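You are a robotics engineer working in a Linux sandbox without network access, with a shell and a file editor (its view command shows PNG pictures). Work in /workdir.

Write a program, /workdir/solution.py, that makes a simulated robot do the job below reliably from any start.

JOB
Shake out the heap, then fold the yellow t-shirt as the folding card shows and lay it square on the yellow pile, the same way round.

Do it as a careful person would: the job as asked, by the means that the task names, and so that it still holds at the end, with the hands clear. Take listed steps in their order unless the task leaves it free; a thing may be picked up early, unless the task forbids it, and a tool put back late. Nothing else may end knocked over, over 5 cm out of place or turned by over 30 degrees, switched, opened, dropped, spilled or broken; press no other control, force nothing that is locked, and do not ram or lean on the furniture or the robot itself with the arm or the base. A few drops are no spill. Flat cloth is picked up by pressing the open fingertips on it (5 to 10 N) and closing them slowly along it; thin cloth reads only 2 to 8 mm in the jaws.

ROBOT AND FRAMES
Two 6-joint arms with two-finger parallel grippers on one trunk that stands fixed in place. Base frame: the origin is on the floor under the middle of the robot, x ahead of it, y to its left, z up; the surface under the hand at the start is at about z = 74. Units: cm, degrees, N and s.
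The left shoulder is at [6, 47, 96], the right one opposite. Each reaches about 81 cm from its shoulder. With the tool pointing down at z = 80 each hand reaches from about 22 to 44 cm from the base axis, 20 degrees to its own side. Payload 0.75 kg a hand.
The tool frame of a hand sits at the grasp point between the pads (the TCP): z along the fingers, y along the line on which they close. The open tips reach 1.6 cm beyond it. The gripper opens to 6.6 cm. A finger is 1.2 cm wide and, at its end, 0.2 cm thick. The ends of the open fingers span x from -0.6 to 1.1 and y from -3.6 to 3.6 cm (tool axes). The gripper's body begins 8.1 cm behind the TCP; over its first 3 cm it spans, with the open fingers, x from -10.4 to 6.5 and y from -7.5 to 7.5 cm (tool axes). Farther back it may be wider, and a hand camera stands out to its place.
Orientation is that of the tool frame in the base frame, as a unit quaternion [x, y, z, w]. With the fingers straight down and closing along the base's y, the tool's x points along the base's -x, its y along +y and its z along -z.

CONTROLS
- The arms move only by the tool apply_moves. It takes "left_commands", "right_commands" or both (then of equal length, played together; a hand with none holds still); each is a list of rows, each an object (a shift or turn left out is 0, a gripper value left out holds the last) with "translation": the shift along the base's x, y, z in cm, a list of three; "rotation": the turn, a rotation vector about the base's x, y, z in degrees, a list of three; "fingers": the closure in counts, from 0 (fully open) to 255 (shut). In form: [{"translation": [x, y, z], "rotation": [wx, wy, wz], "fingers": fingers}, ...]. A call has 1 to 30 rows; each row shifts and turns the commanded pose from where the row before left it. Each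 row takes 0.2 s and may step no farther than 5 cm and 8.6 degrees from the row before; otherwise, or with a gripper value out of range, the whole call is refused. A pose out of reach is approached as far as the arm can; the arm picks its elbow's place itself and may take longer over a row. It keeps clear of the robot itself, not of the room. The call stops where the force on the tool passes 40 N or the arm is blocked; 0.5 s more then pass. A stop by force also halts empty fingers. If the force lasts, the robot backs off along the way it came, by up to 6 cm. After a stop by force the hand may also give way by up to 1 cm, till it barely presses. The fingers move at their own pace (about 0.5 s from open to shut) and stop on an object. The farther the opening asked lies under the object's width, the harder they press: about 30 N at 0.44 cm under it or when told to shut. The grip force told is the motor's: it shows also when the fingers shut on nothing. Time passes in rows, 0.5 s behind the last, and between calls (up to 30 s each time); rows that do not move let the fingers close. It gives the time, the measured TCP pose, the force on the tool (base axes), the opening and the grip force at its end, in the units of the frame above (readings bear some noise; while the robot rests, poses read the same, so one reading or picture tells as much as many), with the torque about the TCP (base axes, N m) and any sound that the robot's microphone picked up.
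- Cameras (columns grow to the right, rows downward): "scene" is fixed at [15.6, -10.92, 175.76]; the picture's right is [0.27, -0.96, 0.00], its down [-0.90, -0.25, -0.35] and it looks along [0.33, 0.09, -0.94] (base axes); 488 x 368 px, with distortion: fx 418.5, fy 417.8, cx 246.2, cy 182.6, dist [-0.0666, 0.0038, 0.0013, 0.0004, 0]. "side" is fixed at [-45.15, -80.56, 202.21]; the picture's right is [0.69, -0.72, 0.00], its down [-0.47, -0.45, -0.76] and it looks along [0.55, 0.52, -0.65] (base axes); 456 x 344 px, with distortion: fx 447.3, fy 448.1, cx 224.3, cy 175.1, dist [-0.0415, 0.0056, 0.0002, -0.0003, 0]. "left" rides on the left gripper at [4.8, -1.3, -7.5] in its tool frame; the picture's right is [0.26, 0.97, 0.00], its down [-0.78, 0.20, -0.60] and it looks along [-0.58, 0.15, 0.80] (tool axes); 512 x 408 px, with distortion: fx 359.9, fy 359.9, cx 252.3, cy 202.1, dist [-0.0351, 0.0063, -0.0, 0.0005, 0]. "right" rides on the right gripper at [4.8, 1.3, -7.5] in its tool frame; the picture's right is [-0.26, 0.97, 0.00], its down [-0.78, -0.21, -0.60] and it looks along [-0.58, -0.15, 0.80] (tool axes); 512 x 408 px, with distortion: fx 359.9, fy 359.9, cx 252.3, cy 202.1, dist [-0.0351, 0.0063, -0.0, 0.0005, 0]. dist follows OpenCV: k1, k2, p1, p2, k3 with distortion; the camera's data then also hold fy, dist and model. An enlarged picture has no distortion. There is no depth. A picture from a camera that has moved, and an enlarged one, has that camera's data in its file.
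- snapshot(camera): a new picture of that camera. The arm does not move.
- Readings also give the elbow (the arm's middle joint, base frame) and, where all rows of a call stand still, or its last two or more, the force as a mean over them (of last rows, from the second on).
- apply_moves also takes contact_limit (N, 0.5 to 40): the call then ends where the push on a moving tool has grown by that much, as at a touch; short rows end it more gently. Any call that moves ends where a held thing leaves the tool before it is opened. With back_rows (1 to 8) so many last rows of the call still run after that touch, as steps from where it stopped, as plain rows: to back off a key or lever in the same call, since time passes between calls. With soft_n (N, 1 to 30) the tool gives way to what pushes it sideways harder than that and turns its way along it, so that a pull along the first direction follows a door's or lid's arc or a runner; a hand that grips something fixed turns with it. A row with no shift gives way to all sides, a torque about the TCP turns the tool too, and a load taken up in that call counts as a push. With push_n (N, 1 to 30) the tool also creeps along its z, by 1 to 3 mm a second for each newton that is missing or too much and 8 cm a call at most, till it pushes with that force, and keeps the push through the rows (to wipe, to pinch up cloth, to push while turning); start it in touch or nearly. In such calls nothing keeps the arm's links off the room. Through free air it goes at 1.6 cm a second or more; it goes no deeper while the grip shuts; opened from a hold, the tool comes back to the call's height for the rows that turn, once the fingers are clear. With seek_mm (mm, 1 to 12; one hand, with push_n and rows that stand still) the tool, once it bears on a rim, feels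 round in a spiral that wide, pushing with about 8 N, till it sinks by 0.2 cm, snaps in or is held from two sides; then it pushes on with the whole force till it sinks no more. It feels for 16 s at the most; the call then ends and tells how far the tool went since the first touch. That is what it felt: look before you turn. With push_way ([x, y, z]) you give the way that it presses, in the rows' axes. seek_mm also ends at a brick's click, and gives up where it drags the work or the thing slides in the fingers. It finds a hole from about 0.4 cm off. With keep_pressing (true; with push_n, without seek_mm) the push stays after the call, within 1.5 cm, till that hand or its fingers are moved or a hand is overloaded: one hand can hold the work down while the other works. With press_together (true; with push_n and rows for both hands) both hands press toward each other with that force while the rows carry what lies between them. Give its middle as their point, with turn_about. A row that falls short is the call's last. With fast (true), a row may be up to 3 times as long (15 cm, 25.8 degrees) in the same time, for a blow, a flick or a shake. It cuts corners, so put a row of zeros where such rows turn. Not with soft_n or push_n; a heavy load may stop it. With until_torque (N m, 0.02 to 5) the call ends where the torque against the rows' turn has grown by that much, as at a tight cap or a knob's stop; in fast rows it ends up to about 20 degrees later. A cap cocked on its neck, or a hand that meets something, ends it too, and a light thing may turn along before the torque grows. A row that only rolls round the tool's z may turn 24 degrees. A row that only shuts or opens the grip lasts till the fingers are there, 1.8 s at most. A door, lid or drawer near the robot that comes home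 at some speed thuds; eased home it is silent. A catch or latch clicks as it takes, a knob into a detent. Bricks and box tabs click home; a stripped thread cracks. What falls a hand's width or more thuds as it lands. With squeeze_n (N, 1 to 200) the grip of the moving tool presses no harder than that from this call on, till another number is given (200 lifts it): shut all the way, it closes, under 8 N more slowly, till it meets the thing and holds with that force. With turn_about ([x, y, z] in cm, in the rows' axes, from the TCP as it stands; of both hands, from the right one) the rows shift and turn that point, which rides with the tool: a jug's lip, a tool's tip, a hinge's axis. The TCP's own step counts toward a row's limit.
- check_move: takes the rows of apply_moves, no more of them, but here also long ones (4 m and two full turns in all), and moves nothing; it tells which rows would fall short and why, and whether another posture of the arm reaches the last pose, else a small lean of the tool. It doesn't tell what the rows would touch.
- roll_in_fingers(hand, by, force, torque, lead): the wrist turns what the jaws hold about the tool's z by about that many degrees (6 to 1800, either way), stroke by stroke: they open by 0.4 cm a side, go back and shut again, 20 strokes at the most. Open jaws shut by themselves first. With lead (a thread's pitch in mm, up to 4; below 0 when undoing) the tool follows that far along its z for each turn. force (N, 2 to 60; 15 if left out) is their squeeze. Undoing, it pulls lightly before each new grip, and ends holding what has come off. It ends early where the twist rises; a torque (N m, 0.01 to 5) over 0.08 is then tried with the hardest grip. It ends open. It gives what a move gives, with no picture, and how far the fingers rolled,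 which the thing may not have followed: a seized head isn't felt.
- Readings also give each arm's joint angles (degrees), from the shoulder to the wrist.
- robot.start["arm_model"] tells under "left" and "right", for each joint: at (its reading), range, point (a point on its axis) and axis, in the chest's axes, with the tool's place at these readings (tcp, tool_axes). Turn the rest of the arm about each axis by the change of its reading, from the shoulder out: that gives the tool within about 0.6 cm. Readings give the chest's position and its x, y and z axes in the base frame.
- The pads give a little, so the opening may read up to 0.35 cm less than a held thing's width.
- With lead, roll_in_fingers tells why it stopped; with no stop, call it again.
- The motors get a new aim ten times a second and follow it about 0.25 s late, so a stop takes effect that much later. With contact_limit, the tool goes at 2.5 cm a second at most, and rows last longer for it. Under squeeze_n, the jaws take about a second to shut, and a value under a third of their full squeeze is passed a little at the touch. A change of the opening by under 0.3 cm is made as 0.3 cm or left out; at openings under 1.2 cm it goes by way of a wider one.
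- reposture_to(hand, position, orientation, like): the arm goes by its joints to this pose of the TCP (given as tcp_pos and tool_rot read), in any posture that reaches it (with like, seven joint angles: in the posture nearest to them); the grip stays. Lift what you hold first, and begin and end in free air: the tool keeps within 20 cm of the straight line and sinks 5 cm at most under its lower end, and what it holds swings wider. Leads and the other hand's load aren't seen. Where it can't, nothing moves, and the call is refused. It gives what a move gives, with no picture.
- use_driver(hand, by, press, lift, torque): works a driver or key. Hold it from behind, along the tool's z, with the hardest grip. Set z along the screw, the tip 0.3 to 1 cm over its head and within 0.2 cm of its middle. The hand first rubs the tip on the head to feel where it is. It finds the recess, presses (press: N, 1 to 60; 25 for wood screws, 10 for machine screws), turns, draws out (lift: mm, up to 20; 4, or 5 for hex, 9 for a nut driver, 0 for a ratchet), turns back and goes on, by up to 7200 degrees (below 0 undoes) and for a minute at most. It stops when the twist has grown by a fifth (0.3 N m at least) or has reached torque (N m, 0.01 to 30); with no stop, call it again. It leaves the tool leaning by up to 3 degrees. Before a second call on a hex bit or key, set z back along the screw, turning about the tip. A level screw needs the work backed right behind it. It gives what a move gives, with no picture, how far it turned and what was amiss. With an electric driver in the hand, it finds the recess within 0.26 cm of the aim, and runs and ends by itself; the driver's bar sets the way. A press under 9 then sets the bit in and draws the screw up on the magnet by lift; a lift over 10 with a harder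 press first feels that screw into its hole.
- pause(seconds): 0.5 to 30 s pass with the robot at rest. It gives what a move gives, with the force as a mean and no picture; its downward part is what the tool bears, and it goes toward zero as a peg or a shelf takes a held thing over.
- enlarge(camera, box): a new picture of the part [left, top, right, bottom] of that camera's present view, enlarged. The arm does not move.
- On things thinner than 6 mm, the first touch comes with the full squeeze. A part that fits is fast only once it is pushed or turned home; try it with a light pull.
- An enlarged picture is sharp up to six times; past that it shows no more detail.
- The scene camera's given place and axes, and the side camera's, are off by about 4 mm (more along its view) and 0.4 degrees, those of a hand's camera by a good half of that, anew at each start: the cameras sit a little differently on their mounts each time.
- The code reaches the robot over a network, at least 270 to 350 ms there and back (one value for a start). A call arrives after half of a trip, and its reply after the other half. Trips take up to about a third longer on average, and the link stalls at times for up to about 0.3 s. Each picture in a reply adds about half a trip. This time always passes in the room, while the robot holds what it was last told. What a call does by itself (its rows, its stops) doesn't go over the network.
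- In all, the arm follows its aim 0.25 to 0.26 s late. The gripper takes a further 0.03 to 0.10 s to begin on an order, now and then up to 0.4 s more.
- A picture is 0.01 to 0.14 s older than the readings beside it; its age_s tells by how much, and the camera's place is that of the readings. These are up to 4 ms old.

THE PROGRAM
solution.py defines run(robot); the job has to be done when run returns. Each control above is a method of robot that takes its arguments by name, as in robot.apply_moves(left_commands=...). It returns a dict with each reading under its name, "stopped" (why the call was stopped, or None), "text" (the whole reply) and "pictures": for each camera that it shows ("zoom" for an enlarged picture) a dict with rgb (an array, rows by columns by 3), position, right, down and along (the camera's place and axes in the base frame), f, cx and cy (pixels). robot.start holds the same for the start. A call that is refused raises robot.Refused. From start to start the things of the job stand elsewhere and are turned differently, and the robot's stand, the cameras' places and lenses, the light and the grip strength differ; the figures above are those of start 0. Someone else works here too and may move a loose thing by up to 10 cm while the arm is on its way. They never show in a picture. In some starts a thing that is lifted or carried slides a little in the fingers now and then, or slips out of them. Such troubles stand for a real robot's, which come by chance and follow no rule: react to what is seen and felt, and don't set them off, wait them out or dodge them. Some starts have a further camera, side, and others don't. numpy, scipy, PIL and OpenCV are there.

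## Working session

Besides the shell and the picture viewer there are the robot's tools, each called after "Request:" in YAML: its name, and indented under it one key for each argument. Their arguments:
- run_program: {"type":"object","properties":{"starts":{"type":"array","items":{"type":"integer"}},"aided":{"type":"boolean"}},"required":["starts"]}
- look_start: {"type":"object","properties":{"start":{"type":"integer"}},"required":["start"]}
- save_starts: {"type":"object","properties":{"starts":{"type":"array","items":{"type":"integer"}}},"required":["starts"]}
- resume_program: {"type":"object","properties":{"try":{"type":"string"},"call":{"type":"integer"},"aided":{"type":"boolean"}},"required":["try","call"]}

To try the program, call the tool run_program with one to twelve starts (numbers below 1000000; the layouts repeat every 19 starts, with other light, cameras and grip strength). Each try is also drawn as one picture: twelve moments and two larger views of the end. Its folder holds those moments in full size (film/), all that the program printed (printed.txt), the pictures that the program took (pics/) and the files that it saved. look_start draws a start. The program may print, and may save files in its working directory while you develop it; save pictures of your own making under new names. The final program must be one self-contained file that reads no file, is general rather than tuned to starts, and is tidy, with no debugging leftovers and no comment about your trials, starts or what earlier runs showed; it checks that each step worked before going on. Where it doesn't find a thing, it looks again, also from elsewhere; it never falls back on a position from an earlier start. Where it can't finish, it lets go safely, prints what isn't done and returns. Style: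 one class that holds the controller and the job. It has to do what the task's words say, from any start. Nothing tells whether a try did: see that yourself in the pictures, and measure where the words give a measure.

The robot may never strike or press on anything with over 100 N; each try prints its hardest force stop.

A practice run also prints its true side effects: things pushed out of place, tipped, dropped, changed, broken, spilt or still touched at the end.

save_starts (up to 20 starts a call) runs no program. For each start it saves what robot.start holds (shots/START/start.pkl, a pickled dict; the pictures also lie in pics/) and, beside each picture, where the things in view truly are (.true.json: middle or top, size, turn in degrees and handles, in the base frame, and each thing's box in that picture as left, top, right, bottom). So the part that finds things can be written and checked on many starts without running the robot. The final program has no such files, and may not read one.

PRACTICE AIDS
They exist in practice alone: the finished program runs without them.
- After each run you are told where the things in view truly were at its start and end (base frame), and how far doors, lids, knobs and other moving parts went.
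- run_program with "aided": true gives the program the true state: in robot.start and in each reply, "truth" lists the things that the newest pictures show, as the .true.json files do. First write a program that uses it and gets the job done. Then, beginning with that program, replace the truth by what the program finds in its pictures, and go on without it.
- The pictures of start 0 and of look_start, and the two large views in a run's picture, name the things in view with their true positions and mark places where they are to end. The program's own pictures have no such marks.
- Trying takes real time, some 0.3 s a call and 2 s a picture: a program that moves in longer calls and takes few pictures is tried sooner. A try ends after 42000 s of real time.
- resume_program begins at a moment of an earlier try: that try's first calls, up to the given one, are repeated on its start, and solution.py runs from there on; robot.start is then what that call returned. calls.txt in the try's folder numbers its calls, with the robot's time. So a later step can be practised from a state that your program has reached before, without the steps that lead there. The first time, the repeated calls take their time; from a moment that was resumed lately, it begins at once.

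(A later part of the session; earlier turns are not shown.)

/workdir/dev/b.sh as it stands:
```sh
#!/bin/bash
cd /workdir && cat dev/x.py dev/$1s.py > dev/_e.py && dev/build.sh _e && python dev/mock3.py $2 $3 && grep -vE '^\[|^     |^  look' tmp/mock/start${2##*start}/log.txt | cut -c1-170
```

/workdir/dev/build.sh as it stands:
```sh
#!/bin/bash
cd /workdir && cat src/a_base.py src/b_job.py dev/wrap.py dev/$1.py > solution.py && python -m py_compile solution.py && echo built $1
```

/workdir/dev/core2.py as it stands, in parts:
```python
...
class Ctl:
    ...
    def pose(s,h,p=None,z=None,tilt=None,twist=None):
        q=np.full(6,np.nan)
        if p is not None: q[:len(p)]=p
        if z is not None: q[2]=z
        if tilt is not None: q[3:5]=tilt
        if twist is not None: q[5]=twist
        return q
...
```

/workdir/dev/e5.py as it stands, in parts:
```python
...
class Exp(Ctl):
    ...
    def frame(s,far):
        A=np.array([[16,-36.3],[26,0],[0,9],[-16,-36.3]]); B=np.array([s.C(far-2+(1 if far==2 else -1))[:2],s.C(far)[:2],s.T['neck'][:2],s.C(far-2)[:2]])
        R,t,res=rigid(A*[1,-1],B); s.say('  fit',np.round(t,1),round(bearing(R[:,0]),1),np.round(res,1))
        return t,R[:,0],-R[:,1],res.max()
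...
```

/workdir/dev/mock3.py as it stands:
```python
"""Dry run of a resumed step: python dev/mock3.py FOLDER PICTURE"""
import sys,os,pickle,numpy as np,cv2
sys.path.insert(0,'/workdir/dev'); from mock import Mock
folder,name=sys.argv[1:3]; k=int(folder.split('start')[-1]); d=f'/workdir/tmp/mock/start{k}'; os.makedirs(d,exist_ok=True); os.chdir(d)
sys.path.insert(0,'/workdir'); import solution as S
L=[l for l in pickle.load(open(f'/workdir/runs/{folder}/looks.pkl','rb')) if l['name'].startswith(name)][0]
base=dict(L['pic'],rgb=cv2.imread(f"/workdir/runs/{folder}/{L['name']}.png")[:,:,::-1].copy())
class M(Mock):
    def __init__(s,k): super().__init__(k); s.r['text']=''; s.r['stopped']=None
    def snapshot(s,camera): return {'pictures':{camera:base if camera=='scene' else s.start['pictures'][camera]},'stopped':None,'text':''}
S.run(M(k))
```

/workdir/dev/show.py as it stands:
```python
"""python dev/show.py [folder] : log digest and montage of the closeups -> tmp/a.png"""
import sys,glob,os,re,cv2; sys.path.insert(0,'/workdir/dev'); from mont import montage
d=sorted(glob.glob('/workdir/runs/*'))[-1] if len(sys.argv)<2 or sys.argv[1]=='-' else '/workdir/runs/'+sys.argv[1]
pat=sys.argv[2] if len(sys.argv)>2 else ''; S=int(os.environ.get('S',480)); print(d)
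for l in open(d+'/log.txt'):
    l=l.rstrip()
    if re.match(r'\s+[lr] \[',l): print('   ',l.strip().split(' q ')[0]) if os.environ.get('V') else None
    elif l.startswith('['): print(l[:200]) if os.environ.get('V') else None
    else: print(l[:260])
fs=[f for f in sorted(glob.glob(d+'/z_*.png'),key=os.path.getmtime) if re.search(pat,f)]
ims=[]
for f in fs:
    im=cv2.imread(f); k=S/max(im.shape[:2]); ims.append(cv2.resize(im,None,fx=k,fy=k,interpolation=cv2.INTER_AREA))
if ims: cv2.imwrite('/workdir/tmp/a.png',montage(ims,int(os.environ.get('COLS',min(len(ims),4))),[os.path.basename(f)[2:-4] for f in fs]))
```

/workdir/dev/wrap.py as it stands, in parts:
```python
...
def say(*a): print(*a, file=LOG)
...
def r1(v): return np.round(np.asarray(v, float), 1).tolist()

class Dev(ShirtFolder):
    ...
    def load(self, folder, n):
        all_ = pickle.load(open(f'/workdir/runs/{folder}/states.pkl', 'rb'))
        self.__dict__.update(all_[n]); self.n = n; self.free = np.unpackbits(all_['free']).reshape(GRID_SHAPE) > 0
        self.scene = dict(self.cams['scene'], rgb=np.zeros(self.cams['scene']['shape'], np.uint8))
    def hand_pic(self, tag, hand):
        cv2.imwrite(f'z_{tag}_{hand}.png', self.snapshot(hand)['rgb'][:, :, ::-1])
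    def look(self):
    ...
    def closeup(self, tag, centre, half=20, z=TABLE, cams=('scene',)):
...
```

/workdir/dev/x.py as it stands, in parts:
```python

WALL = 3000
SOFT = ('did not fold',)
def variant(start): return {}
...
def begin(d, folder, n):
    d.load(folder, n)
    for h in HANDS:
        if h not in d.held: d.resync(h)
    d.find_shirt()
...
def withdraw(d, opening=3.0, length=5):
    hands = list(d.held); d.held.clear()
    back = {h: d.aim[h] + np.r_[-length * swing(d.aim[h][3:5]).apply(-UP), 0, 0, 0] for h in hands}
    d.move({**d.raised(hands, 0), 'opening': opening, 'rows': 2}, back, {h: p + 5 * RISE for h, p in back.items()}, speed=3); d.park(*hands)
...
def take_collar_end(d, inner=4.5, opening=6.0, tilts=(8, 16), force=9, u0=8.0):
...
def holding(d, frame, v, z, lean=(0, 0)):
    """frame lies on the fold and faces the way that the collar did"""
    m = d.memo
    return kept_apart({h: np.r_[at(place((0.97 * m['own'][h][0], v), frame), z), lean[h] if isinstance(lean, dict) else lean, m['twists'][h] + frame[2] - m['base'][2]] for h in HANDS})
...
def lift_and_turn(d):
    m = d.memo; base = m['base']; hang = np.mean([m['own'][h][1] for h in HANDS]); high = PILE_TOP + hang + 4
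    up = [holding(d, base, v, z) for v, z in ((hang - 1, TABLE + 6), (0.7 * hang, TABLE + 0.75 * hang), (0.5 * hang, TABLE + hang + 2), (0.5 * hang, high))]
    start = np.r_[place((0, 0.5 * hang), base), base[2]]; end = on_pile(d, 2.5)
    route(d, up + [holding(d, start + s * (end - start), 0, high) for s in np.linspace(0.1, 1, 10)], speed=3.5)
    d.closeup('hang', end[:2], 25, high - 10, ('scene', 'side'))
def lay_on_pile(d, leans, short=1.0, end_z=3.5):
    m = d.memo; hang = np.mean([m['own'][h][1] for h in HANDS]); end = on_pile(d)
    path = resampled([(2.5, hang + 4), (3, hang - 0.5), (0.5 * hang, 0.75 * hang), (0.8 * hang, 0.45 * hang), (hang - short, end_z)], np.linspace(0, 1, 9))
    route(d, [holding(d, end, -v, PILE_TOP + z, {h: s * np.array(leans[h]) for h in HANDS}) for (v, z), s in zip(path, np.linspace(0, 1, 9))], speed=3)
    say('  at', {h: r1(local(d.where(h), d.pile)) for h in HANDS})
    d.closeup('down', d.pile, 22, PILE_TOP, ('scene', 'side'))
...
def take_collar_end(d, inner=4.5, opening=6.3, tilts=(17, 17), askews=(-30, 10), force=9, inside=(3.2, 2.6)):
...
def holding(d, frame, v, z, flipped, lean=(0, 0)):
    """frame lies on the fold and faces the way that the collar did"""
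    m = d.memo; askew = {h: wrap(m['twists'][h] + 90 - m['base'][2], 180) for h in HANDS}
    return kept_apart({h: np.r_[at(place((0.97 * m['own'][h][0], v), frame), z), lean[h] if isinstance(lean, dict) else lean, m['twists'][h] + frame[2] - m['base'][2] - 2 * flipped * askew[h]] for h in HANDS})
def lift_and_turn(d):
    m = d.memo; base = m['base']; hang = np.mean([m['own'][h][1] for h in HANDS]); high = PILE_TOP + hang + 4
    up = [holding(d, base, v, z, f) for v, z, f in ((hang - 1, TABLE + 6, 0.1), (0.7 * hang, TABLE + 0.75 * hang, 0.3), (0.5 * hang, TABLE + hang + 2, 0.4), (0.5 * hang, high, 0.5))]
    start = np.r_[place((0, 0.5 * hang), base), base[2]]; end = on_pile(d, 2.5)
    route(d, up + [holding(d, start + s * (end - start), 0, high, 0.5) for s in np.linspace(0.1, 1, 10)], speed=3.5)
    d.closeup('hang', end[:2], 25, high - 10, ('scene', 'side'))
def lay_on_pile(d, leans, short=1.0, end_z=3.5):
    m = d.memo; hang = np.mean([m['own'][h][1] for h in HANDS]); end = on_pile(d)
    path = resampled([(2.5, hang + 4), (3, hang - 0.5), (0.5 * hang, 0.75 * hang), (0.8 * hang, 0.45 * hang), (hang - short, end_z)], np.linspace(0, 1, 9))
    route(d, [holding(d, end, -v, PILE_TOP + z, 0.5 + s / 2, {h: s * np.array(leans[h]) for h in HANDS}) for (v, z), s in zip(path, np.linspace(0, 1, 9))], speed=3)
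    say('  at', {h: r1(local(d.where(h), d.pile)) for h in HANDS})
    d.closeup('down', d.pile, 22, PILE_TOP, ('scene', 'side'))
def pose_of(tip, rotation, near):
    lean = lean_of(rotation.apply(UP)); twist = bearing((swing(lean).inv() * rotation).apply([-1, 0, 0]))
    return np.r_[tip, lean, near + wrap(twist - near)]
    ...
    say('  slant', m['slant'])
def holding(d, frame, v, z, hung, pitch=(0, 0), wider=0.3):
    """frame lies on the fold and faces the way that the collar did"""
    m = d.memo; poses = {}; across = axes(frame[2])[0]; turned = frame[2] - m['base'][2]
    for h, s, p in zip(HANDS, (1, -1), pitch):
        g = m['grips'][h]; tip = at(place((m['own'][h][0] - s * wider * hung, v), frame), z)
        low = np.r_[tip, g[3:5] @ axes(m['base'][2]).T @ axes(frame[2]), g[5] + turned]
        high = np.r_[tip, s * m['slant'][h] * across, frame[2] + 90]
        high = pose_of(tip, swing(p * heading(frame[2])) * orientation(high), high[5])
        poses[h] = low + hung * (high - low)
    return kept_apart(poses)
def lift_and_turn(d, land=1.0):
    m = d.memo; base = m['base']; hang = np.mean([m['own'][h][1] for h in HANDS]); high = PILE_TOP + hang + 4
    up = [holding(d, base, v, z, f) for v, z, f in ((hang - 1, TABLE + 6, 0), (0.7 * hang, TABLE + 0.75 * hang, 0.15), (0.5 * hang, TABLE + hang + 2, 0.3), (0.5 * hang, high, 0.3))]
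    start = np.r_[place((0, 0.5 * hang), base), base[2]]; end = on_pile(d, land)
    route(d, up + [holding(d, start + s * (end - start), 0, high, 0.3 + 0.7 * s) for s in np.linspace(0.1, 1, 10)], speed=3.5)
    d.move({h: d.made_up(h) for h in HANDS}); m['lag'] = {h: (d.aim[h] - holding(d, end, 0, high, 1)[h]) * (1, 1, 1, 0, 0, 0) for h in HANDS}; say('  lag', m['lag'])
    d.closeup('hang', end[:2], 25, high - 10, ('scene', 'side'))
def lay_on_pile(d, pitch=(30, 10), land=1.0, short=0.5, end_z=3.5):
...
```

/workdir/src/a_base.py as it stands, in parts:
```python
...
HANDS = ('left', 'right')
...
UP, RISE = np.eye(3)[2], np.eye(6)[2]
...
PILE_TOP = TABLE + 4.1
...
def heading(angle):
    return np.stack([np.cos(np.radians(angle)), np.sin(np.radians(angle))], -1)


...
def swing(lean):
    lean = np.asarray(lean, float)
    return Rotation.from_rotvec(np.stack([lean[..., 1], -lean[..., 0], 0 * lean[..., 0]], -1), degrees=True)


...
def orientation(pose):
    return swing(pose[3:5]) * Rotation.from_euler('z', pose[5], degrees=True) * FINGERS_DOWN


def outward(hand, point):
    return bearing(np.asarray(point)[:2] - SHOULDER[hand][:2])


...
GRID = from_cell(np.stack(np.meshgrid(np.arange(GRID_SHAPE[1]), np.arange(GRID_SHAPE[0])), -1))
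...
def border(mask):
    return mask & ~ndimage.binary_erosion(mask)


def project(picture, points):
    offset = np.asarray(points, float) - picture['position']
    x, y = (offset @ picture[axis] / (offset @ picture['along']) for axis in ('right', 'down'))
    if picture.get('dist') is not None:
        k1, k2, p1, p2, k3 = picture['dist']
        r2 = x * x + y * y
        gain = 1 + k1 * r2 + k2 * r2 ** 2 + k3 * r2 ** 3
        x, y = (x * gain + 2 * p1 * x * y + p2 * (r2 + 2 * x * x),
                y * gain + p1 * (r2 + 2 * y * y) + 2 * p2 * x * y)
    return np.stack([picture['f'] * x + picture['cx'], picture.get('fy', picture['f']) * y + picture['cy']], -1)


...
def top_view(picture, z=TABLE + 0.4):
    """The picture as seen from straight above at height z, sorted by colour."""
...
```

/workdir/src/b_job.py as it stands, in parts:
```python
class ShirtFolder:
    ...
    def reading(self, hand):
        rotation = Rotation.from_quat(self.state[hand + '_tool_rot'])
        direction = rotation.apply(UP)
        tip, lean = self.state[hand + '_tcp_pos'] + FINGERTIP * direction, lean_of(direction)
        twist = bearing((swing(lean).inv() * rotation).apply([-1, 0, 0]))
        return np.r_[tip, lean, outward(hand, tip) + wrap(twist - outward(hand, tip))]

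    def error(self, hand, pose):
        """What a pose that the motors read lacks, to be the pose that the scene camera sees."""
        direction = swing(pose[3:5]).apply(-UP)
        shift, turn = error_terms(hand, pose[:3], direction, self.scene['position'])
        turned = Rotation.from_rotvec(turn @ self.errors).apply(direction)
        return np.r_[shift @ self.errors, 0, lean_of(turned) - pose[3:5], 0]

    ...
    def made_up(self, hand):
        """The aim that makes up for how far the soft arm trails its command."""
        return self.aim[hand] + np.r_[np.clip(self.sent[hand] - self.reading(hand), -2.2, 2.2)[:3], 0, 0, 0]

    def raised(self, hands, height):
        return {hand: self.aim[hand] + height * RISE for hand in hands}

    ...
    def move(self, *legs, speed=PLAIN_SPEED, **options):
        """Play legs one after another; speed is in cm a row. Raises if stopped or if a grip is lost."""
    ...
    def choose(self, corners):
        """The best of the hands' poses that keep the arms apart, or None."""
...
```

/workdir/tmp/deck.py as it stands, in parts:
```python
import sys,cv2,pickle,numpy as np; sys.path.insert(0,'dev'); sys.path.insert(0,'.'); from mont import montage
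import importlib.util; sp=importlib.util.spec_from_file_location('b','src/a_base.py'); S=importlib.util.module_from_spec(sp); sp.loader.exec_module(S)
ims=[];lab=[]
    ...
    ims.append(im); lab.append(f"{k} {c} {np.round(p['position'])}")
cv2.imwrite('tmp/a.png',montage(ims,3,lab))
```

```bash
cd /workdir && cat > tmp/hv.py <<'E'
import pickle, sys, numpy as np, cv2
exec(open('src/a_base.py').read())
scene, out = pickle.load(open('runs/033_start3/hands.pkl','rb'))
sv = top_view(scene); rim = border(sv.yellow)
tiles=[]; raws=[]
for o in out:
    pic=dict(o['pic']); pose=o['reading']; error=o['error']
    turn = orientation(pose + error) * orientation(pose).inv()
    pic['position'] = pose[:3] + error[:3] + turn.apply(pic['position'] - pose[:3])
    for a in ('right','down','along'): pic[a]=turn.apply(pic[a])
    w=pose+error
    raw=pic['rgb'].copy()
    pts=project(pic,np.column_stack([GRID[rim],np.full(rim.sum(),74.4)]))
    ok=((np.column_stack([GRID[rim],np.full(rim.sum(),74.4)])-pic['position'])@pic['along'])>3
    for p in pts[ok]:
        if abs(p).max()<2000: cv2.circle(raw,(int(p[0]),int(p[1])),2,(255,0,0),-1)
    for s in (1,-1):
        p=project(pic,w[:3]+orientation(w).apply([0,s*2.75,0])); cv2.circle(raw,(int(p[0]),int(p[1])),4,(0,255,255),1)
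    cv2.putText(raw,o['hand']+' '+str(np.round(w[:3],1)),(5,20),0,0.6,(255,255,255),2)
    raws.append(raw); print(o['hand'],np.round(w,1),np.round(error,1))
cv2.imwrite('tmp/a.png',np.vstack([np.hstack(raws[0::2]),np.hstack(raws[1::2])])[:,:,::-1])
E
python tmp/hv.py
```

```text
left [ 29.9  -9.8  76.8  29.   -7.  -50.3] [-1.1  0.9  0.  -2.5  0.6  0. ]
right [ 49.3 -11.7  77.3 -12.3  14.3  54.1] [-1.1 -0.7  0.  -2.9  1.6  0. ]
left [ 30.   -9.3  79.9  28.6  -5.9 -50.5] [-1.1  0.8  0.  -2.5  0.5  0. ]
right [ 48.8 -11.4  81.1 -11.6  14.6  54.3] [-1.1 -0.7  0.  -2.9  1.5  0. ]
left [47.3  8.7 77.4 -3.4 -6.6  0.5] [-1.3  0.3  0.  -1.7 -2.1  0. ]
right [ 30.2 -10.5  78.6   6.9  -8.    0.2] [-1.  -1.   0.  -3.2 -1.6  0. ]
left [ 30.3   8.8  78.    0.5   0.3 -39.8] [-1.4  0.4  0.  -2.1 -1.1  0. ]
right [ 48.3 -10.7  78.1  -1.6  15.2 179.8] [-1.1 -0.8  0.  -2.7  0.9  0. ]
```

View /workdir/tmp/a.png

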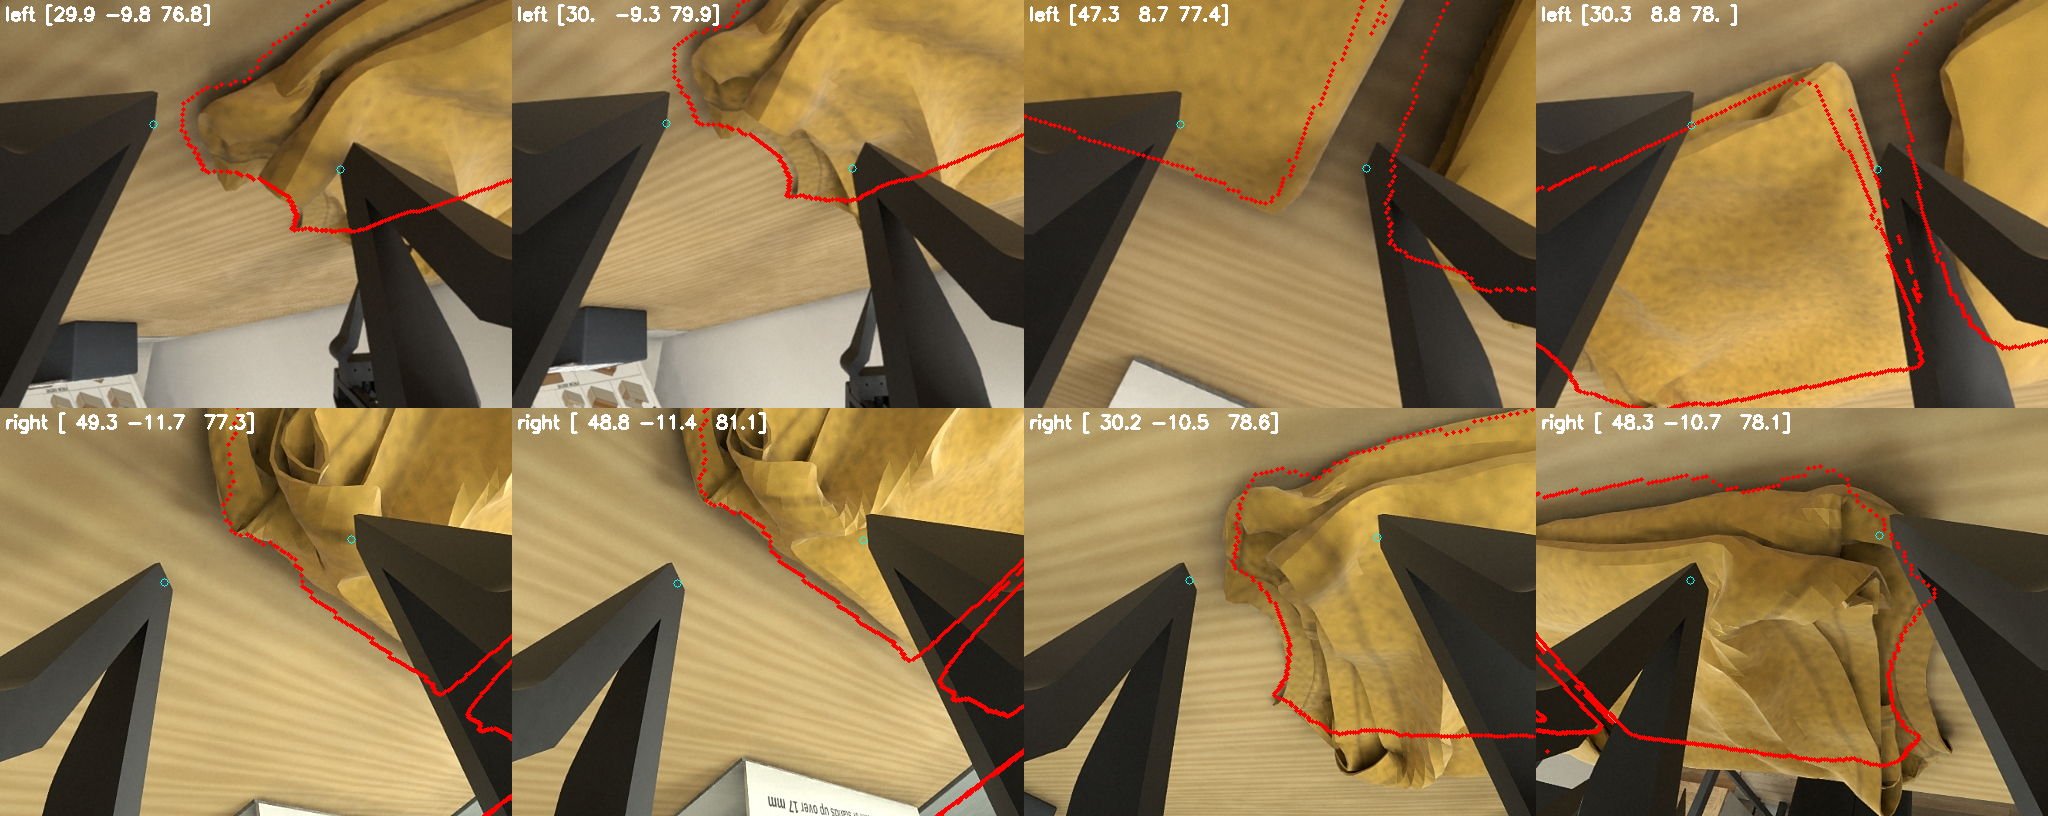

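```bash
cd /workdir && cat >> dev/x.py <<'E'
def scoop_film(d, options, outers, opening=4.0, force=7, thickness=0.3, share=1.0, tag=None):
    grips = d.choose(options); op = {h: opening for h in grips}
    out = {h: heading(g[5] + 90) * np.sign(heading(g[5] + 90) @ heading(outers[h])) for h, g in grips.items()}
    shift = {h: np.r_[share * op[h] / 2 * out[h], 0, 0, 0, 0] for h in grips}
    say('  scoop', {h: r1(g) for h, g in grips.items()}, op)
    above = lambda z: {h: g + shift[h] + z * RISE for h, g in grips.items()}
    d.move({**above(12), 'opening': op, 'speed': 12}, {}, {**above(1.8 + thickness), 'speed': 3.5})
    low = {h: d.made_up(h) - 1.4 * RISE for h in grips}
    steps = [{**{h: low[h] - min(s + 0.2, 1) * shift[h] for h in grips}, 'opening': {h: max(op[h] * (1 - s), 1.3) if s < 1 else 0 for h in grips}} for s in (0.2, 0.45, 0.7, 1)]
    for i, legs in enumerate([(low, {'rows': 4}), steps[:2], steps[2:3], (steps[3], {'opening': 0})]):
        d.move(*legs, push_n=force, push_way=[0, 0, -1], squeeze_n=60, keep_pressing=True)
        for h in HANDS: d.hand_pic(f's{i}', h)
    for h in grips:
        d.sent[h][2] = d.aim[h][2] = d.reading(h)[2] - 0.6; d.held[h] = np.zeros(2)
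    return grips
E
cat > dev/e9s.py <<'E'
def main(d):
    global scoop
    scoop = scoop_film
    begin(d, '028_start3', 123)
    take_collar_end(d)
    d.move(d.raised(HANDS, 6), speed=3)
    for h in HANDS: d.hand_pic('up', h)
E
dev/b.sh e9 028_start3 v03 | tail -3
```

```text
  scoop {'left': [31.9, -8.3, 74.0, 24.8, -1.3, -52.9], 'right': [46.7, -9.2, 74.0, -13.7, 13.3, 51.9]} {'left': 5.5, 'right': 5.5}
  slant {'left': np.float64(67.52601269652877), 'right': np.float64(53.445377652631734)}
== end call 140 wall 0 t 9.8
```

Request:
resume_program:
  try: "028_start3"
  call: 123
  aided: true

```text
start 3: the program ran to its end; ended at 258 s after 17 calls; force stops 0; side effects: club tee is still touched; picture: runs/034_start3/film.png
truly, at the start (base frame, cm): yellow t-shirt middle [44.9, -8.4, 77.5], its own corners (two of the hem, then the upper outer ends) [[47.4, -14.4, 74.1], [42.6, -9.3, 74.1], [45.9, 2.2, 74.1], [48.7, -5.9, 74.1]], the middle of its top edge [47.1, -6.7, 81.6], 17% lying open; folded yellow t-shirt middle [40.7, 22.7, 77.1], turned -85.0 degrees; folded yellow t-shirt middle [41.9, 23.5, 75.0], turned -87.0 degrees
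truly, at the end (base frame, cm): yellow t-shirt middle [40.6, -1.3, 75.4], its own corners (two of the hem, then the upper outer ends) [[37.6, -11.5, 74.9], [45.7, -11.8, 77.3], [37.9, -3.0, 75.6], [44.0, -6.1, 74.5]], the middle of its top edge [40.0, -13.3, 74.4], 27% lying open; folded yellow t-shirt middle [40.7, 22.7, 77.1], turned -85.0 degrees; folded yellow t-shirt middle [41.9, 23.5, 75.0], turned -87.0 degrees; azurite box middle [42.7, -52.6, 75.7], turned -83.0 degrees; malachite box middle [33.5, -52.6, 75.7], turned -96.0 degrees; folding card middle [78.1, 23.3, 88.5], turned -100.0 degrees
truly, parts that move: brown carton left bottom flap turns from 90 (shut) to 0 (open) degrees: 0 at the start, 0 to 0 on the way, 0 at the end; brown carton front bottom flap turns from 90 (shut) to 0 (open) degrees: 0 at the start, 0 to 0 on the way, 0 at the end; brown carton left wall turns from 90 (shut) to 0 (open) degrees: 2 at the start, 2 to 2 on the way, 2 at the end; brown carton left top flap turns from 90 (shut) to 0 (open) degrees: 0 at the start, 0 to 0 on the way, 0 at the end; brown carton back bottom flap turns from 90 (shut) to 0 (open) degrees: 0 at the start, 0 to 0 on the way, 0 at the end
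```

```bash
cd /workdir && V=1 S=400 COLS=5 python dev/show.py | grep -v "^    {" | sed 's/ *left joints allow.*//' | cut -c1-220 | tail -40; python - <<'E'
import cv2, numpy as np, glob
f=sorted(glob.glob('runs/*_start3'))[-1]
cv2.imwrite('tmp/a.png',np.vstack([np.hstack([cv2.resize(cv2.imread(f'{f}/z_{t}_{h}.png'),(400,319),interpolation=cv2.INTER_AREA) for t in ('s0','s1','s2','s3','up')]) for h in ('left','right')]))
E
```

```text
/workdir/runs/034_start3
variant {}
  look v01_start 124 T [[37.1, -11.4, 75.3], [46.7, -12.2, 75.6], [38.0, -2.8, 75.7], [44.1, -5.9, 74.5]] neck [40.0, -13.2, 74.3] open 0.27 top 78.9 pile [39.6, 22.9, 1.0]
  ends [-12.2, 12.0]
  spots {'left': [-6.5, 6.7], 'right': [8.2, 6.7]} mid 0.8 shoulder 11.1 sides [-9.0, 10.7]
  scoop {'left': [31.8, -8.4, 74.0, 26.1, -1.6, -50.0], 'right': [46.5, -9.2, 74.0, -14.4, 12.5, 55.0]} {'left': 5.5, 'right': 5.5}
[125] start 11r wall 11 t 246.0
    l [29.4, -9.2, 76.8, 28.0, -4.9, -50.5] err [-0.4, 0.8, -1.0] F [-1.0, 4.3, 0.3] w 5.54
    r [49.0, -11.8, 77.4, -12.8, 14.1, 53.9] err [0.3, -1.0, -0.4] F [-3.6, -2.3, -0.1] w 5.54
[126] start 5r push wall 31 t 247.8
    l [29.9, -10.1, 75.3, 29.6, -7.7, -50.7] err [-0.3, 0.7, -2.1] F [-2.9, 8.0, 6.4] w 5.51
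    r [48.5, -10.9, 74.5, -12.9, 13.9, 54.2] err [0.1, -1.0, -2.3] F [-3.9, -3.1, 1.4] w 5.54
[129] start 2r push wall 61 t 250.0
    l [30.3, -9.7, 74.9, 28.5, -6.7, -51.3] err [-1.3, -0.0, -2.5] F [-2.5, 2.8, 4.3] w 3.03
    r [48.2, -10.1, 74.1, -12.3, 14.1, 54.2] err [1.3, -1.3, -2.7] F [5.6, 0.4, 5.7] w 2.99
[132] start 1r push wall 90 t 252.0
    l [30.9, -9.6, 74.8, 28.9, -6.7, -51.6] err [-1.2, -0.3, -2.6] F [-1.0, -2.3, 7.3] w 1.46
    r [47.7, -9.7, 74.0, -12.8, 14.1, 53.7] err [1.4, -1.2, -2.8] F [0.3, -2.5, 6.2] w 1.56
[135] start 2r push wall 135 t 254.7
    l [31.4, -9.4, 74.8, 29.1, -6.5, -50.9] err [-0.8, -0.3, -2.5] F [-2.9, 2.2, 11.1] w 0.54
    r [47.5, -9.4, 74.0, -13.0, 14.1, 53.8] err [1.3, -1.1, -2.8] F [0.0, -3.0, 10.8] w 0.61
  slant {'left': np.float64(70.99982978568144), 'right': np.float64(53.4113849262083)}
[138] start 3r wall 178 t 257.1
    l [31.8, -8.3, 78.2, 28.3, -4.4, -50.4] err [-0.5, 0.8, -2.0] F [1.0, -4.6, -2.1] w 0.2
    r [46.2, -9.4, 77.3, -15.3, 12.1, 54.2] err [0.0, -1.1, -2.1] F [0.5, 0.8, -1.8] w 0.58
== end call 140 wall 190 t 257.1
```

View /workdir/tmp/a.png

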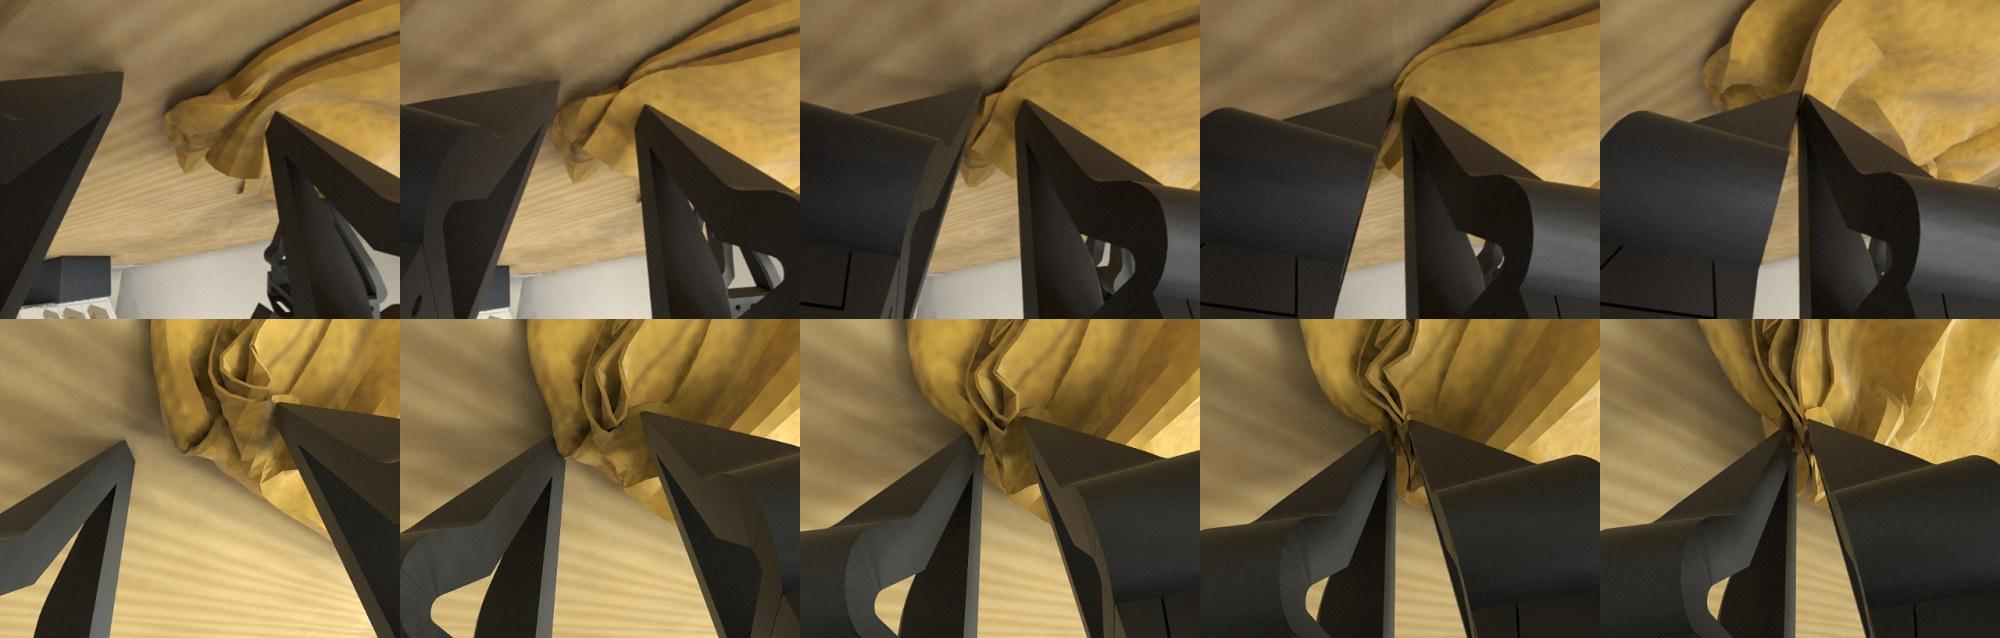

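```bash
cd /workdir && python - <<'E'
s=open('dev/x.py').read()
s=s.replace("""    d.move({h: d.made_up(h) for h in HANDS}); m['lag'] = {h: (d.aim[h] - holding(d, end, 0, high, 1)[h]) * (1, 1, 1, 0, 0, 0) for h in HANDS}; say('  lag', m['lag'])\n""","    m['lag'] = {h: np.zeros(6) for h in HANDS}\n")
s=s.replace("hung, pitch=(0, 0), wider=0.3)","hung, pitch=(0, 0), wider=0.0)")
s=s.replace("steps = [{**{h: low[h] - min(s + 0.2, 1) * shift[h] for h in grips}, 'opening': {h: max(op[h] * (1 - s), 1.3) if s < 1 else 0 for h in grips}} for s in (0.2, 0.45, 0.7, 1)]\n    d.move(low,",
 "steps = [{**{h: low[h] - min(s + 0.2, 1) * shift[h] - LEAD * np.r_[out[h], 0, 0, 0, 0] for h in grips}, 'opening': {h: max(op[h] * (1 - s), 1.3) if s < 1 else 0 for h in grips}} for s in (0.2, 0.45, 0.7, 1)]\n    d.move(low,")
s=s.replace("WALL = 3000","WALL = 3000\nLEAD = 0.8")
open('dev/x.py','w').write(s)
E
cat > dev/e6s.py <<'E'
def main(d):
    begin(d, '028_start3', 123)
    take_collar_end(d, inner=(4.8, 4.8), opening=6.4, tilts=(15, 15), askews=(-42, 55), inside=(3.4, 3.0))
    d.move(d.raised(HANDS, 4), speed=3)
    for h in HANDS: d.hand_pic('up', h)
    lift_and_turn(d)
    lay_on_pile(d, pitch=(50, 45), end_z=4.3)
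    withdraw(d, 3.0, 6)
    d.look(); d.closeup('free', d.pile, 20, PILE_TOP, ('scene', 'side')); say(d.T)
E
dev/b.sh e6 028_start3 v03 | tail -12
```

```text
    {'left': [28.4, 28.5, 100.1, 1.1, -62.6, -89.0], 'right': [28.6, 16.3, 100.1, -0.9, 53.1, -89.0]} 18.2 [18.7, 18.3]
    {'left': [28.6, 28.5, 97.8, -2.4, -62.8, -85.2], 'right': [28.8, 16.3, 97.8, -4.8, 53.1, -91.8]} 18.2 [16.9, 16.6]
    {'left': [28.9, 28.5, 95.6, -6.0, -63.1, -81.4], 'right': [29.1, 16.3, 95.6, -8.7, 53.2, -94.6]} 18.2 [15.2, 14.9]
    {'left': [32.6, 28.6, 93.6, -9.4, -63.5, -77.5], 'right': [32.8, 16.4, 93.6, -12.6, 53.4, -97.5]} 18.2 [16.4, 16.2]
    {'left': [36.4, 28.7, 91.6, -12.9, -64.1, -73.6], 'right': [36.6, 16.4, 91.6, -14.1, 58.8, -100.3]} 18.8 [18.5, 17.4]
    {'left': [39.0, 28.7, 88.9, -16.2, -64.9, -69.7], 'right': [39.3, 16.5, 88.9, -13.6, 67.2, -103.3]} 19.5 [19.9, 17.9]
    {'left': [41.7, 28.8, 86.2, -19.5, -65.8, -65.7], 'right': [42.0, 16.5, 86.2, -13.7, 73.3, -106.2]} 19.9 [21.9, 19.6]
    {'left': [43.3, 28.8, 84.3, -22.6, -66.9, -61.5], 'right': [42.6, 15.1, 84.3, -16.4, 75.2, -109.3]} 21.5 [23.1, 20.0]
    {'left': [44.8, 28.8, 82.4, -25.7, -68.1, -57.3], 'right': [43.0, 13.2, 82.4, -19.9, 75.5, -112.4]} 23.4 [24.6, 20.3]
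  at {'left': [5.8, 5.3], 'right': [-9.8, 3.2]}
{'name': 'yellow t-shirt', 'centre': [44.9, -8.4, 77.5], 'corners': [[33.3, -5.5, 74.3], [50.2, -16.9, 79.9], [54.6, -8.5, 77.1], [43.0, 3.9, 74.5]], 'top_z': 84.3, 'own_
== end call 140 wall 1 t 21.3
```

```bash
cd /workdir && python - <<'E'
s=open('dev/x.py').read()
s=s.replace("        high = pose_of(tip, swing(p * heading(frame[2])) * orientation(high), high[5])\n","        high[5] = max(high[5] + s * p, outward(h, tip) - 165)\n")
open('dev/x.py','w').write(s)
E
dev/b.sh e6 028_start3 v03 | tail -7
```

```text
    {'left': [39.0, 28.7, 88.9, 1.1, -62.6, -57.8], 'right': [39.3, 16.5, 88.9, -0.9, 53.1, -102.7]} 18.2 [17.7, 17.8]
    {'left': [41.7, 28.8, 86.2, 1.1, -62.6, -51.5], 'right': [42.0, 16.5, 86.2, 1.8, 57.9, -104.5]} 18.7 [19.1, 18.6]
    {'left': [43.3, 28.8, 84.3, 1.1, -62.6, -45.3], 'right': [43.5, 16.6, 84.3, 4.2, 61.7, -105.5]} 19.1 [19.9, 18.5]
    {'left': [44.8, 28.8, 82.4, 1.1, -62.6, -39.0], 'right': [45.0, 16.6, 82.4, 7.4, 66.7, -106.6]} 19.5 [20.9, 18.6]
  at {'left': [5.7, 5.3], 'right': [-6.4, 5.4]}
{'name': 'yellow t-shirt', 'centre': [44.9, -8.4, 77.5], 'corners': [[33.3, -5.5, 74.3], [50.2, -16.9, 79.9], [54.6, -8.5, 77.1], [43.0, 3.9, 74.5]], 'top_z': 84.3, 'own_
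== end call 140 wall 1 t 21.1
```

Request:
resume_program:
  try: "028_start3"
  call: 123
  aided: true

```text
start 3: the program ran to its end; ended at 271 s after 18 calls; force stops 0; side effects: none; picture: runs/035_start3/film.png
truly, at the start (base frame, cm): yellow t-shirt middle [44.9, -8.4, 77.5], its own corners (two of the hem, then the upper outer ends) [[47.4, -14.4, 74.1], [42.6, -9.3, 74.1], [45.9, 2.2, 74.1], [48.7, -5.9, 74.1]], the middle of its top edge [47.1, -6.7, 81.6], 17% lying open; folded yellow t-shirt middle [40.7, 22.7, 77.1], turned -85.0 degrees; folded yellow t-shirt middle [41.9, 23.5, 75.0], turned -87.0 degrees
truly, at the end (base frame, cm): yellow t-shirt middle [39.4, 21.7, 79.7], its own corners (two of the hem, then the upper outer ends) [[50.6, 25.5, 78.8], [51.8, 18.3, 80.1], [39.9, 23.7, 78.6], [42.5, 17.6, 79.6]], the middle of its top edge [48.3, 20.6, 78.7], 27% lying open; amethyst box middle [33.5, -62.8, 75.7], turned -85.0 degrees; malachite box middle [33.5, -52.6, 75.7], turned -96.0 degrees; brown carton left bottom flap middle [35.0, -78.5, 74.8], turned to 0.0 degrees (shut 90.0, open 0.0); pyrite box middle [42.7, -62.8, 75.7], turned -93.0 degrees; brown carton front bottom flap middle [34.6, -82.0, 74.2], turned to 0.0 degrees (shut 90.0, open 0.0); azurite box middle [42.7, -52.6, 75.7], turned -83.0 degrees; brown carton left wall middle [43.0, -78.5, 74.8], turned to 2.0 degrees (shut 90.0, open 0.0); brown carton middle [43.0, -82.0, 74.2], turned -90.0 degrees; brown carton left top flap middle [51.0, -78.5, 74.8], turned to 0.0 degrees (shut 90.0, open 0.0); brown carton back bottom flap middle [34.6, -96.0, 75.1], turned to 0.0 degrees (shut 90.0, open 0.0)
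truly, parts that move: brown carton left bottom flap turns from 90 (shut) to 0 (open) degrees: 0 at the start, 0 to 0 on the way, 0 at the end; brown carton front bottom flap turns from 90 (shut) to 0 (open) degrees: 0 at the start, 0 to 0 on the way, 0 at the end; brown carton left wall turns from 90 (shut) to 0 (open) degrees: 2 at the start, 2 to 2 on the way, 2 at the end; brown carton left top flap turns from 90 (shut) to 0 (open) degrees: 0 at the start, 0 to 0 on the way, 0 at the end; brown carton back bottom flap turns from 90 (shut) to 0 (open) degrees: 0 at the start, 0 to 0 on the way, 0 at the end
```

```bash
cd /workdir && V=1 S=500 COLS=4 python dev/show.py | grep -v "^    {" | sed 's/ *left joints allow.*//' | cut -c1-220 | tail -40
```

```text
/workdir/runs/035_start3
variant {}
  look v01_start 124 T [[37.1, -11.4, 75.3], [46.7, -12.2, 75.6], [38.0, -2.8, 75.7], [44.1, -5.9, 74.5]] neck [40.0, -13.2, 74.3] open 0.27 top 78.9 pile [39.6, 22.9, 1.0]
  ends [-12.2, 12.0]
  spots {'left': [-5.6, 6.3], 'right': [7.7, 6.3]} mid 0.8 shoulder 11.1 sides [-9.0, 10.7]
  scoop {'left': [32.8, -8.0, 74.0, 21.8, -2.3, -49.1], 'right': [46.1, -8.8, 74.0, -11.9, 9.1, 52.6]} {'left': 6.4, 'right': 6.4}
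[125] start 11r wall 8 t 245.8
    l [30.0, -9.2, 76.9, 24.1, -6.5, -49.8] err [-0.4, 0.9, -0.9] F [-1.1, 4.4, 0.3] w 6.36
    r [49.1, -11.5, 77.9, -9.9, 10.5, 51.6] err [0.6, -0.7, 0.1] F [1.3, 0.9, 0.3] w 6.46
[126] start 10r push wall 51 t 248.7
    l [32.9, -8.4, 74.9, 24.6, -6.5, -50.0] err [-0.9, -0.2, -2.4] F [-2.3, 2.6, 7.0] w 0.85
    r [45.9, -8.7, 74.2, -11.4, 9.8, 52.0] err [1.2, -1.0, -2.1] F [3.3, -1.0, 9.7] w 0.75
  widths [0.85, 0.75] {'left': [0.2, -0.4], 'right': [-0.1, 0.2]}
  slant {'left': np.float64(67.46121959403062), 'right': np.float64(54.60417775962649)}
[127] start 2r wall 71 t 249.9
    l [33.2, -7.5, 76.6, 23.6, -4.3, -49.6] err [-0.6, 0.8, -1.8] F [1.9, -5.1, -1.1] w 0.78
    r [44.9, -8.7, 76.0, -13.1, 8.3, 52.4] err [0.1, -1.0, -1.6] F [2.7, 1.1, -1.4] w 0.71
[130] start 30r wall 187 t 257.8
    l [28.0, 28.3, 101.1, 4.2, -67.0, -86.0] err [-0.4, -0.6, 0.4] F [-2.3, -0.1, -1.0] w 0.75
    r [29.9, 14.7, 98.7, -4.8, 49.7, -84.4] err [1.4, -1.2, -2.0] F [2.5, 3.9, 0.3] w 0.68
[131] start 1r wall 203 t 258.9
    l [27.9, 28.9, 101.1, 0.2, -68.4, -88.2] err [-0.4, 0.1, 0.4] F [-1.6, -0.5, -0.5] w 0.75
    r [29.1, 15.4, 98.7, -1.9, 50.8, -89.1] err [0.6, -0.5, -2.1] F [2.3, 4.1, -0.1] w 0.68
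[134] start 10r wall 265 t 262.7
    l [45.1, 29.7, 82.7, 1.9, -67.9, -37.9] err [-0.4, 0.6, 0.3] F [-2.8, 0.8, 1.5] w 0.54
    r [45.5, 15.3, 81.4, 5.7, 65.2, -107.1] err [-0.0, -0.9, -1.0] F [-3.7, -3.8, 1.2] w 0.68
  at {'left': [6.7, 5.7], 'right': [-7.7, 5.8]}
[137] start 7r wall 333 t 266.2
    l [45.0, 34.8, 89.1, 0.8, -68.7, -37.3] err [-0.5, 0.1, -0.6] F [-0.9, 0.0, -0.7] w 3.03
    r [45.3, 9.9, 87.6, 6.2, 65.5, -107.7] err [0.4, -0.7, -2.0] F [3.0, 2.6, -1.3] w 2.96
[138] start 9r wall 336 t 268.9
    l [19.7, 61.9, 104.2, -0.5, -0.7, 46.3] err [-0.2, -0.1, 0.2] F [0.3, -0.5, -0.2] w 3.03
    r [20.0, -65.9, 104.2, -0.6, 0.6, -54.3] err [0.1, 0.1, 0.2] F [-1.0, 0.5, -1.2] w 2.96
  look v02_start 139 T [[50.6, 25.5, 78.8], [51.8, 18.3, 80.1], [39.9, 23.7, 78.6], [42.5, 17.6, 79.6]] neck [48.3, 20.6, 78.7] open 0.27 top 83.2 pile [38.8, 23.5, -1.5]
{'name': 'yellow t-shirt', 'centre': [39.4, 21.7, 79.7], 'corners': [[30.1, 32.1, 79.6], [30.6, 10.3, 78.6], [52.5, 14.1, 79.6], [50.6, 32.4, 78.8]], 'top_z': 83.2, 'own_corners': [[50.6, 25.5, 78.8], [51.8, 18.3, 80.1],
== end call 141 wall 339 t 268.9
```

View /workdir/tmp/a.png

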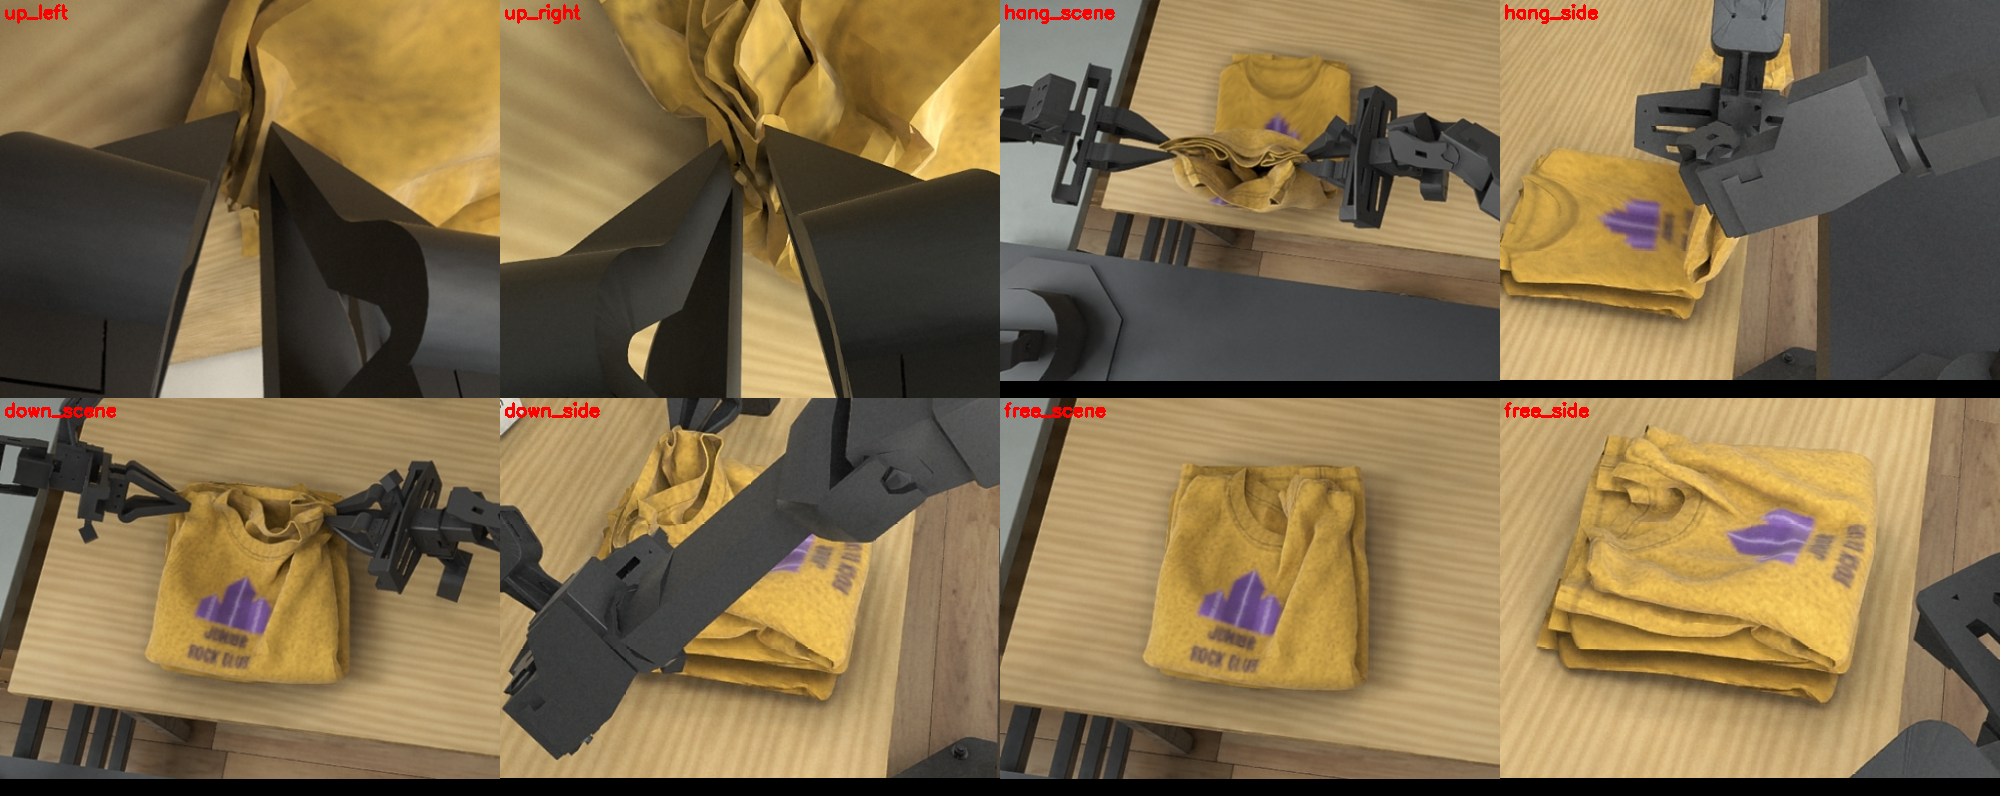

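```bash
cd /workdir && python - <<'E'
s=open('dev/x.py').read()
s=s.replace("hung, pitch=(0, 0), wider=0.0):","hung, pitch=(0, 0)):").replace("s * wider * hung","s * m.get('wider', 0) * hung")
open('dev/x.py','w').write(s)
E
cat > dev/e6s.py <<'E'
def main(d):
    begin(d, '028_start3', 123)
    take_collar_end(d, inner=(4.8, 4.8), opening=6.4, tilts=(11, 8), askews=(-38, 45), inside=(3.3, 2.9), force=10)
    d.memo['wider'] = 1.0
    lift_and_turn(d)
    for h in HANDS: d.hand_pic('hang', h)
    lay_on_pile(d, pitch=(50, 45), end_z=4.0)
    withdraw(d, 3.0, 6)
    d.look(); d.closeup('free', d.pile, 20, PILE_TOP, ('scene', 'side')); say(d.T)
E
dev/b.sh e6 028_start3 v03 | sed -n '4,7p;30,33p'
```

```text
  spots {'left': [-5.7, 6.2], 'right': [8.0, 6.2]} mid 0.8 shoulder 11.0 sides [-9.0, 10.9]
  scoop {'left': [32.7, -8.0, 74.0, 19.2, -2.9, -43.1], 'right': [46.3, -8.7, 74.0, -5.5, 5.8, 43.5]} {'left': 6.4, 'right': 6.4}
  widths [0.3, 0.3] {'left': [0.6, 0.6], 'right': [-0.6, 0.5]}
  slant {'left': np.float64(56.689768960914165), 'right': np.float64(46.975433091270496)}
    {'left': [44.8, 30.0, 82.1, 1.0, -56.7, -39.0], 'right': [45.0, 15.4, 82.1, 6.9, 59.3, -107.0]} 20.6 [20.9, 18.9]
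  at {'left': [6.9, 5.3], 'right': [-7.6, 5.3]}
{'name': 'yellow t-shirt', 'centre': [44.9, -8.4, 77.5], 'corners': [[33.3, -5.5, 74.3], [50.2, -16.9, 79.9], [54.6, -8.5, 77.1], [43.0, 3.9, 74.5]], 'top_z': 84.3, 'own_
== end call 139 wall 1 t 19.6
```

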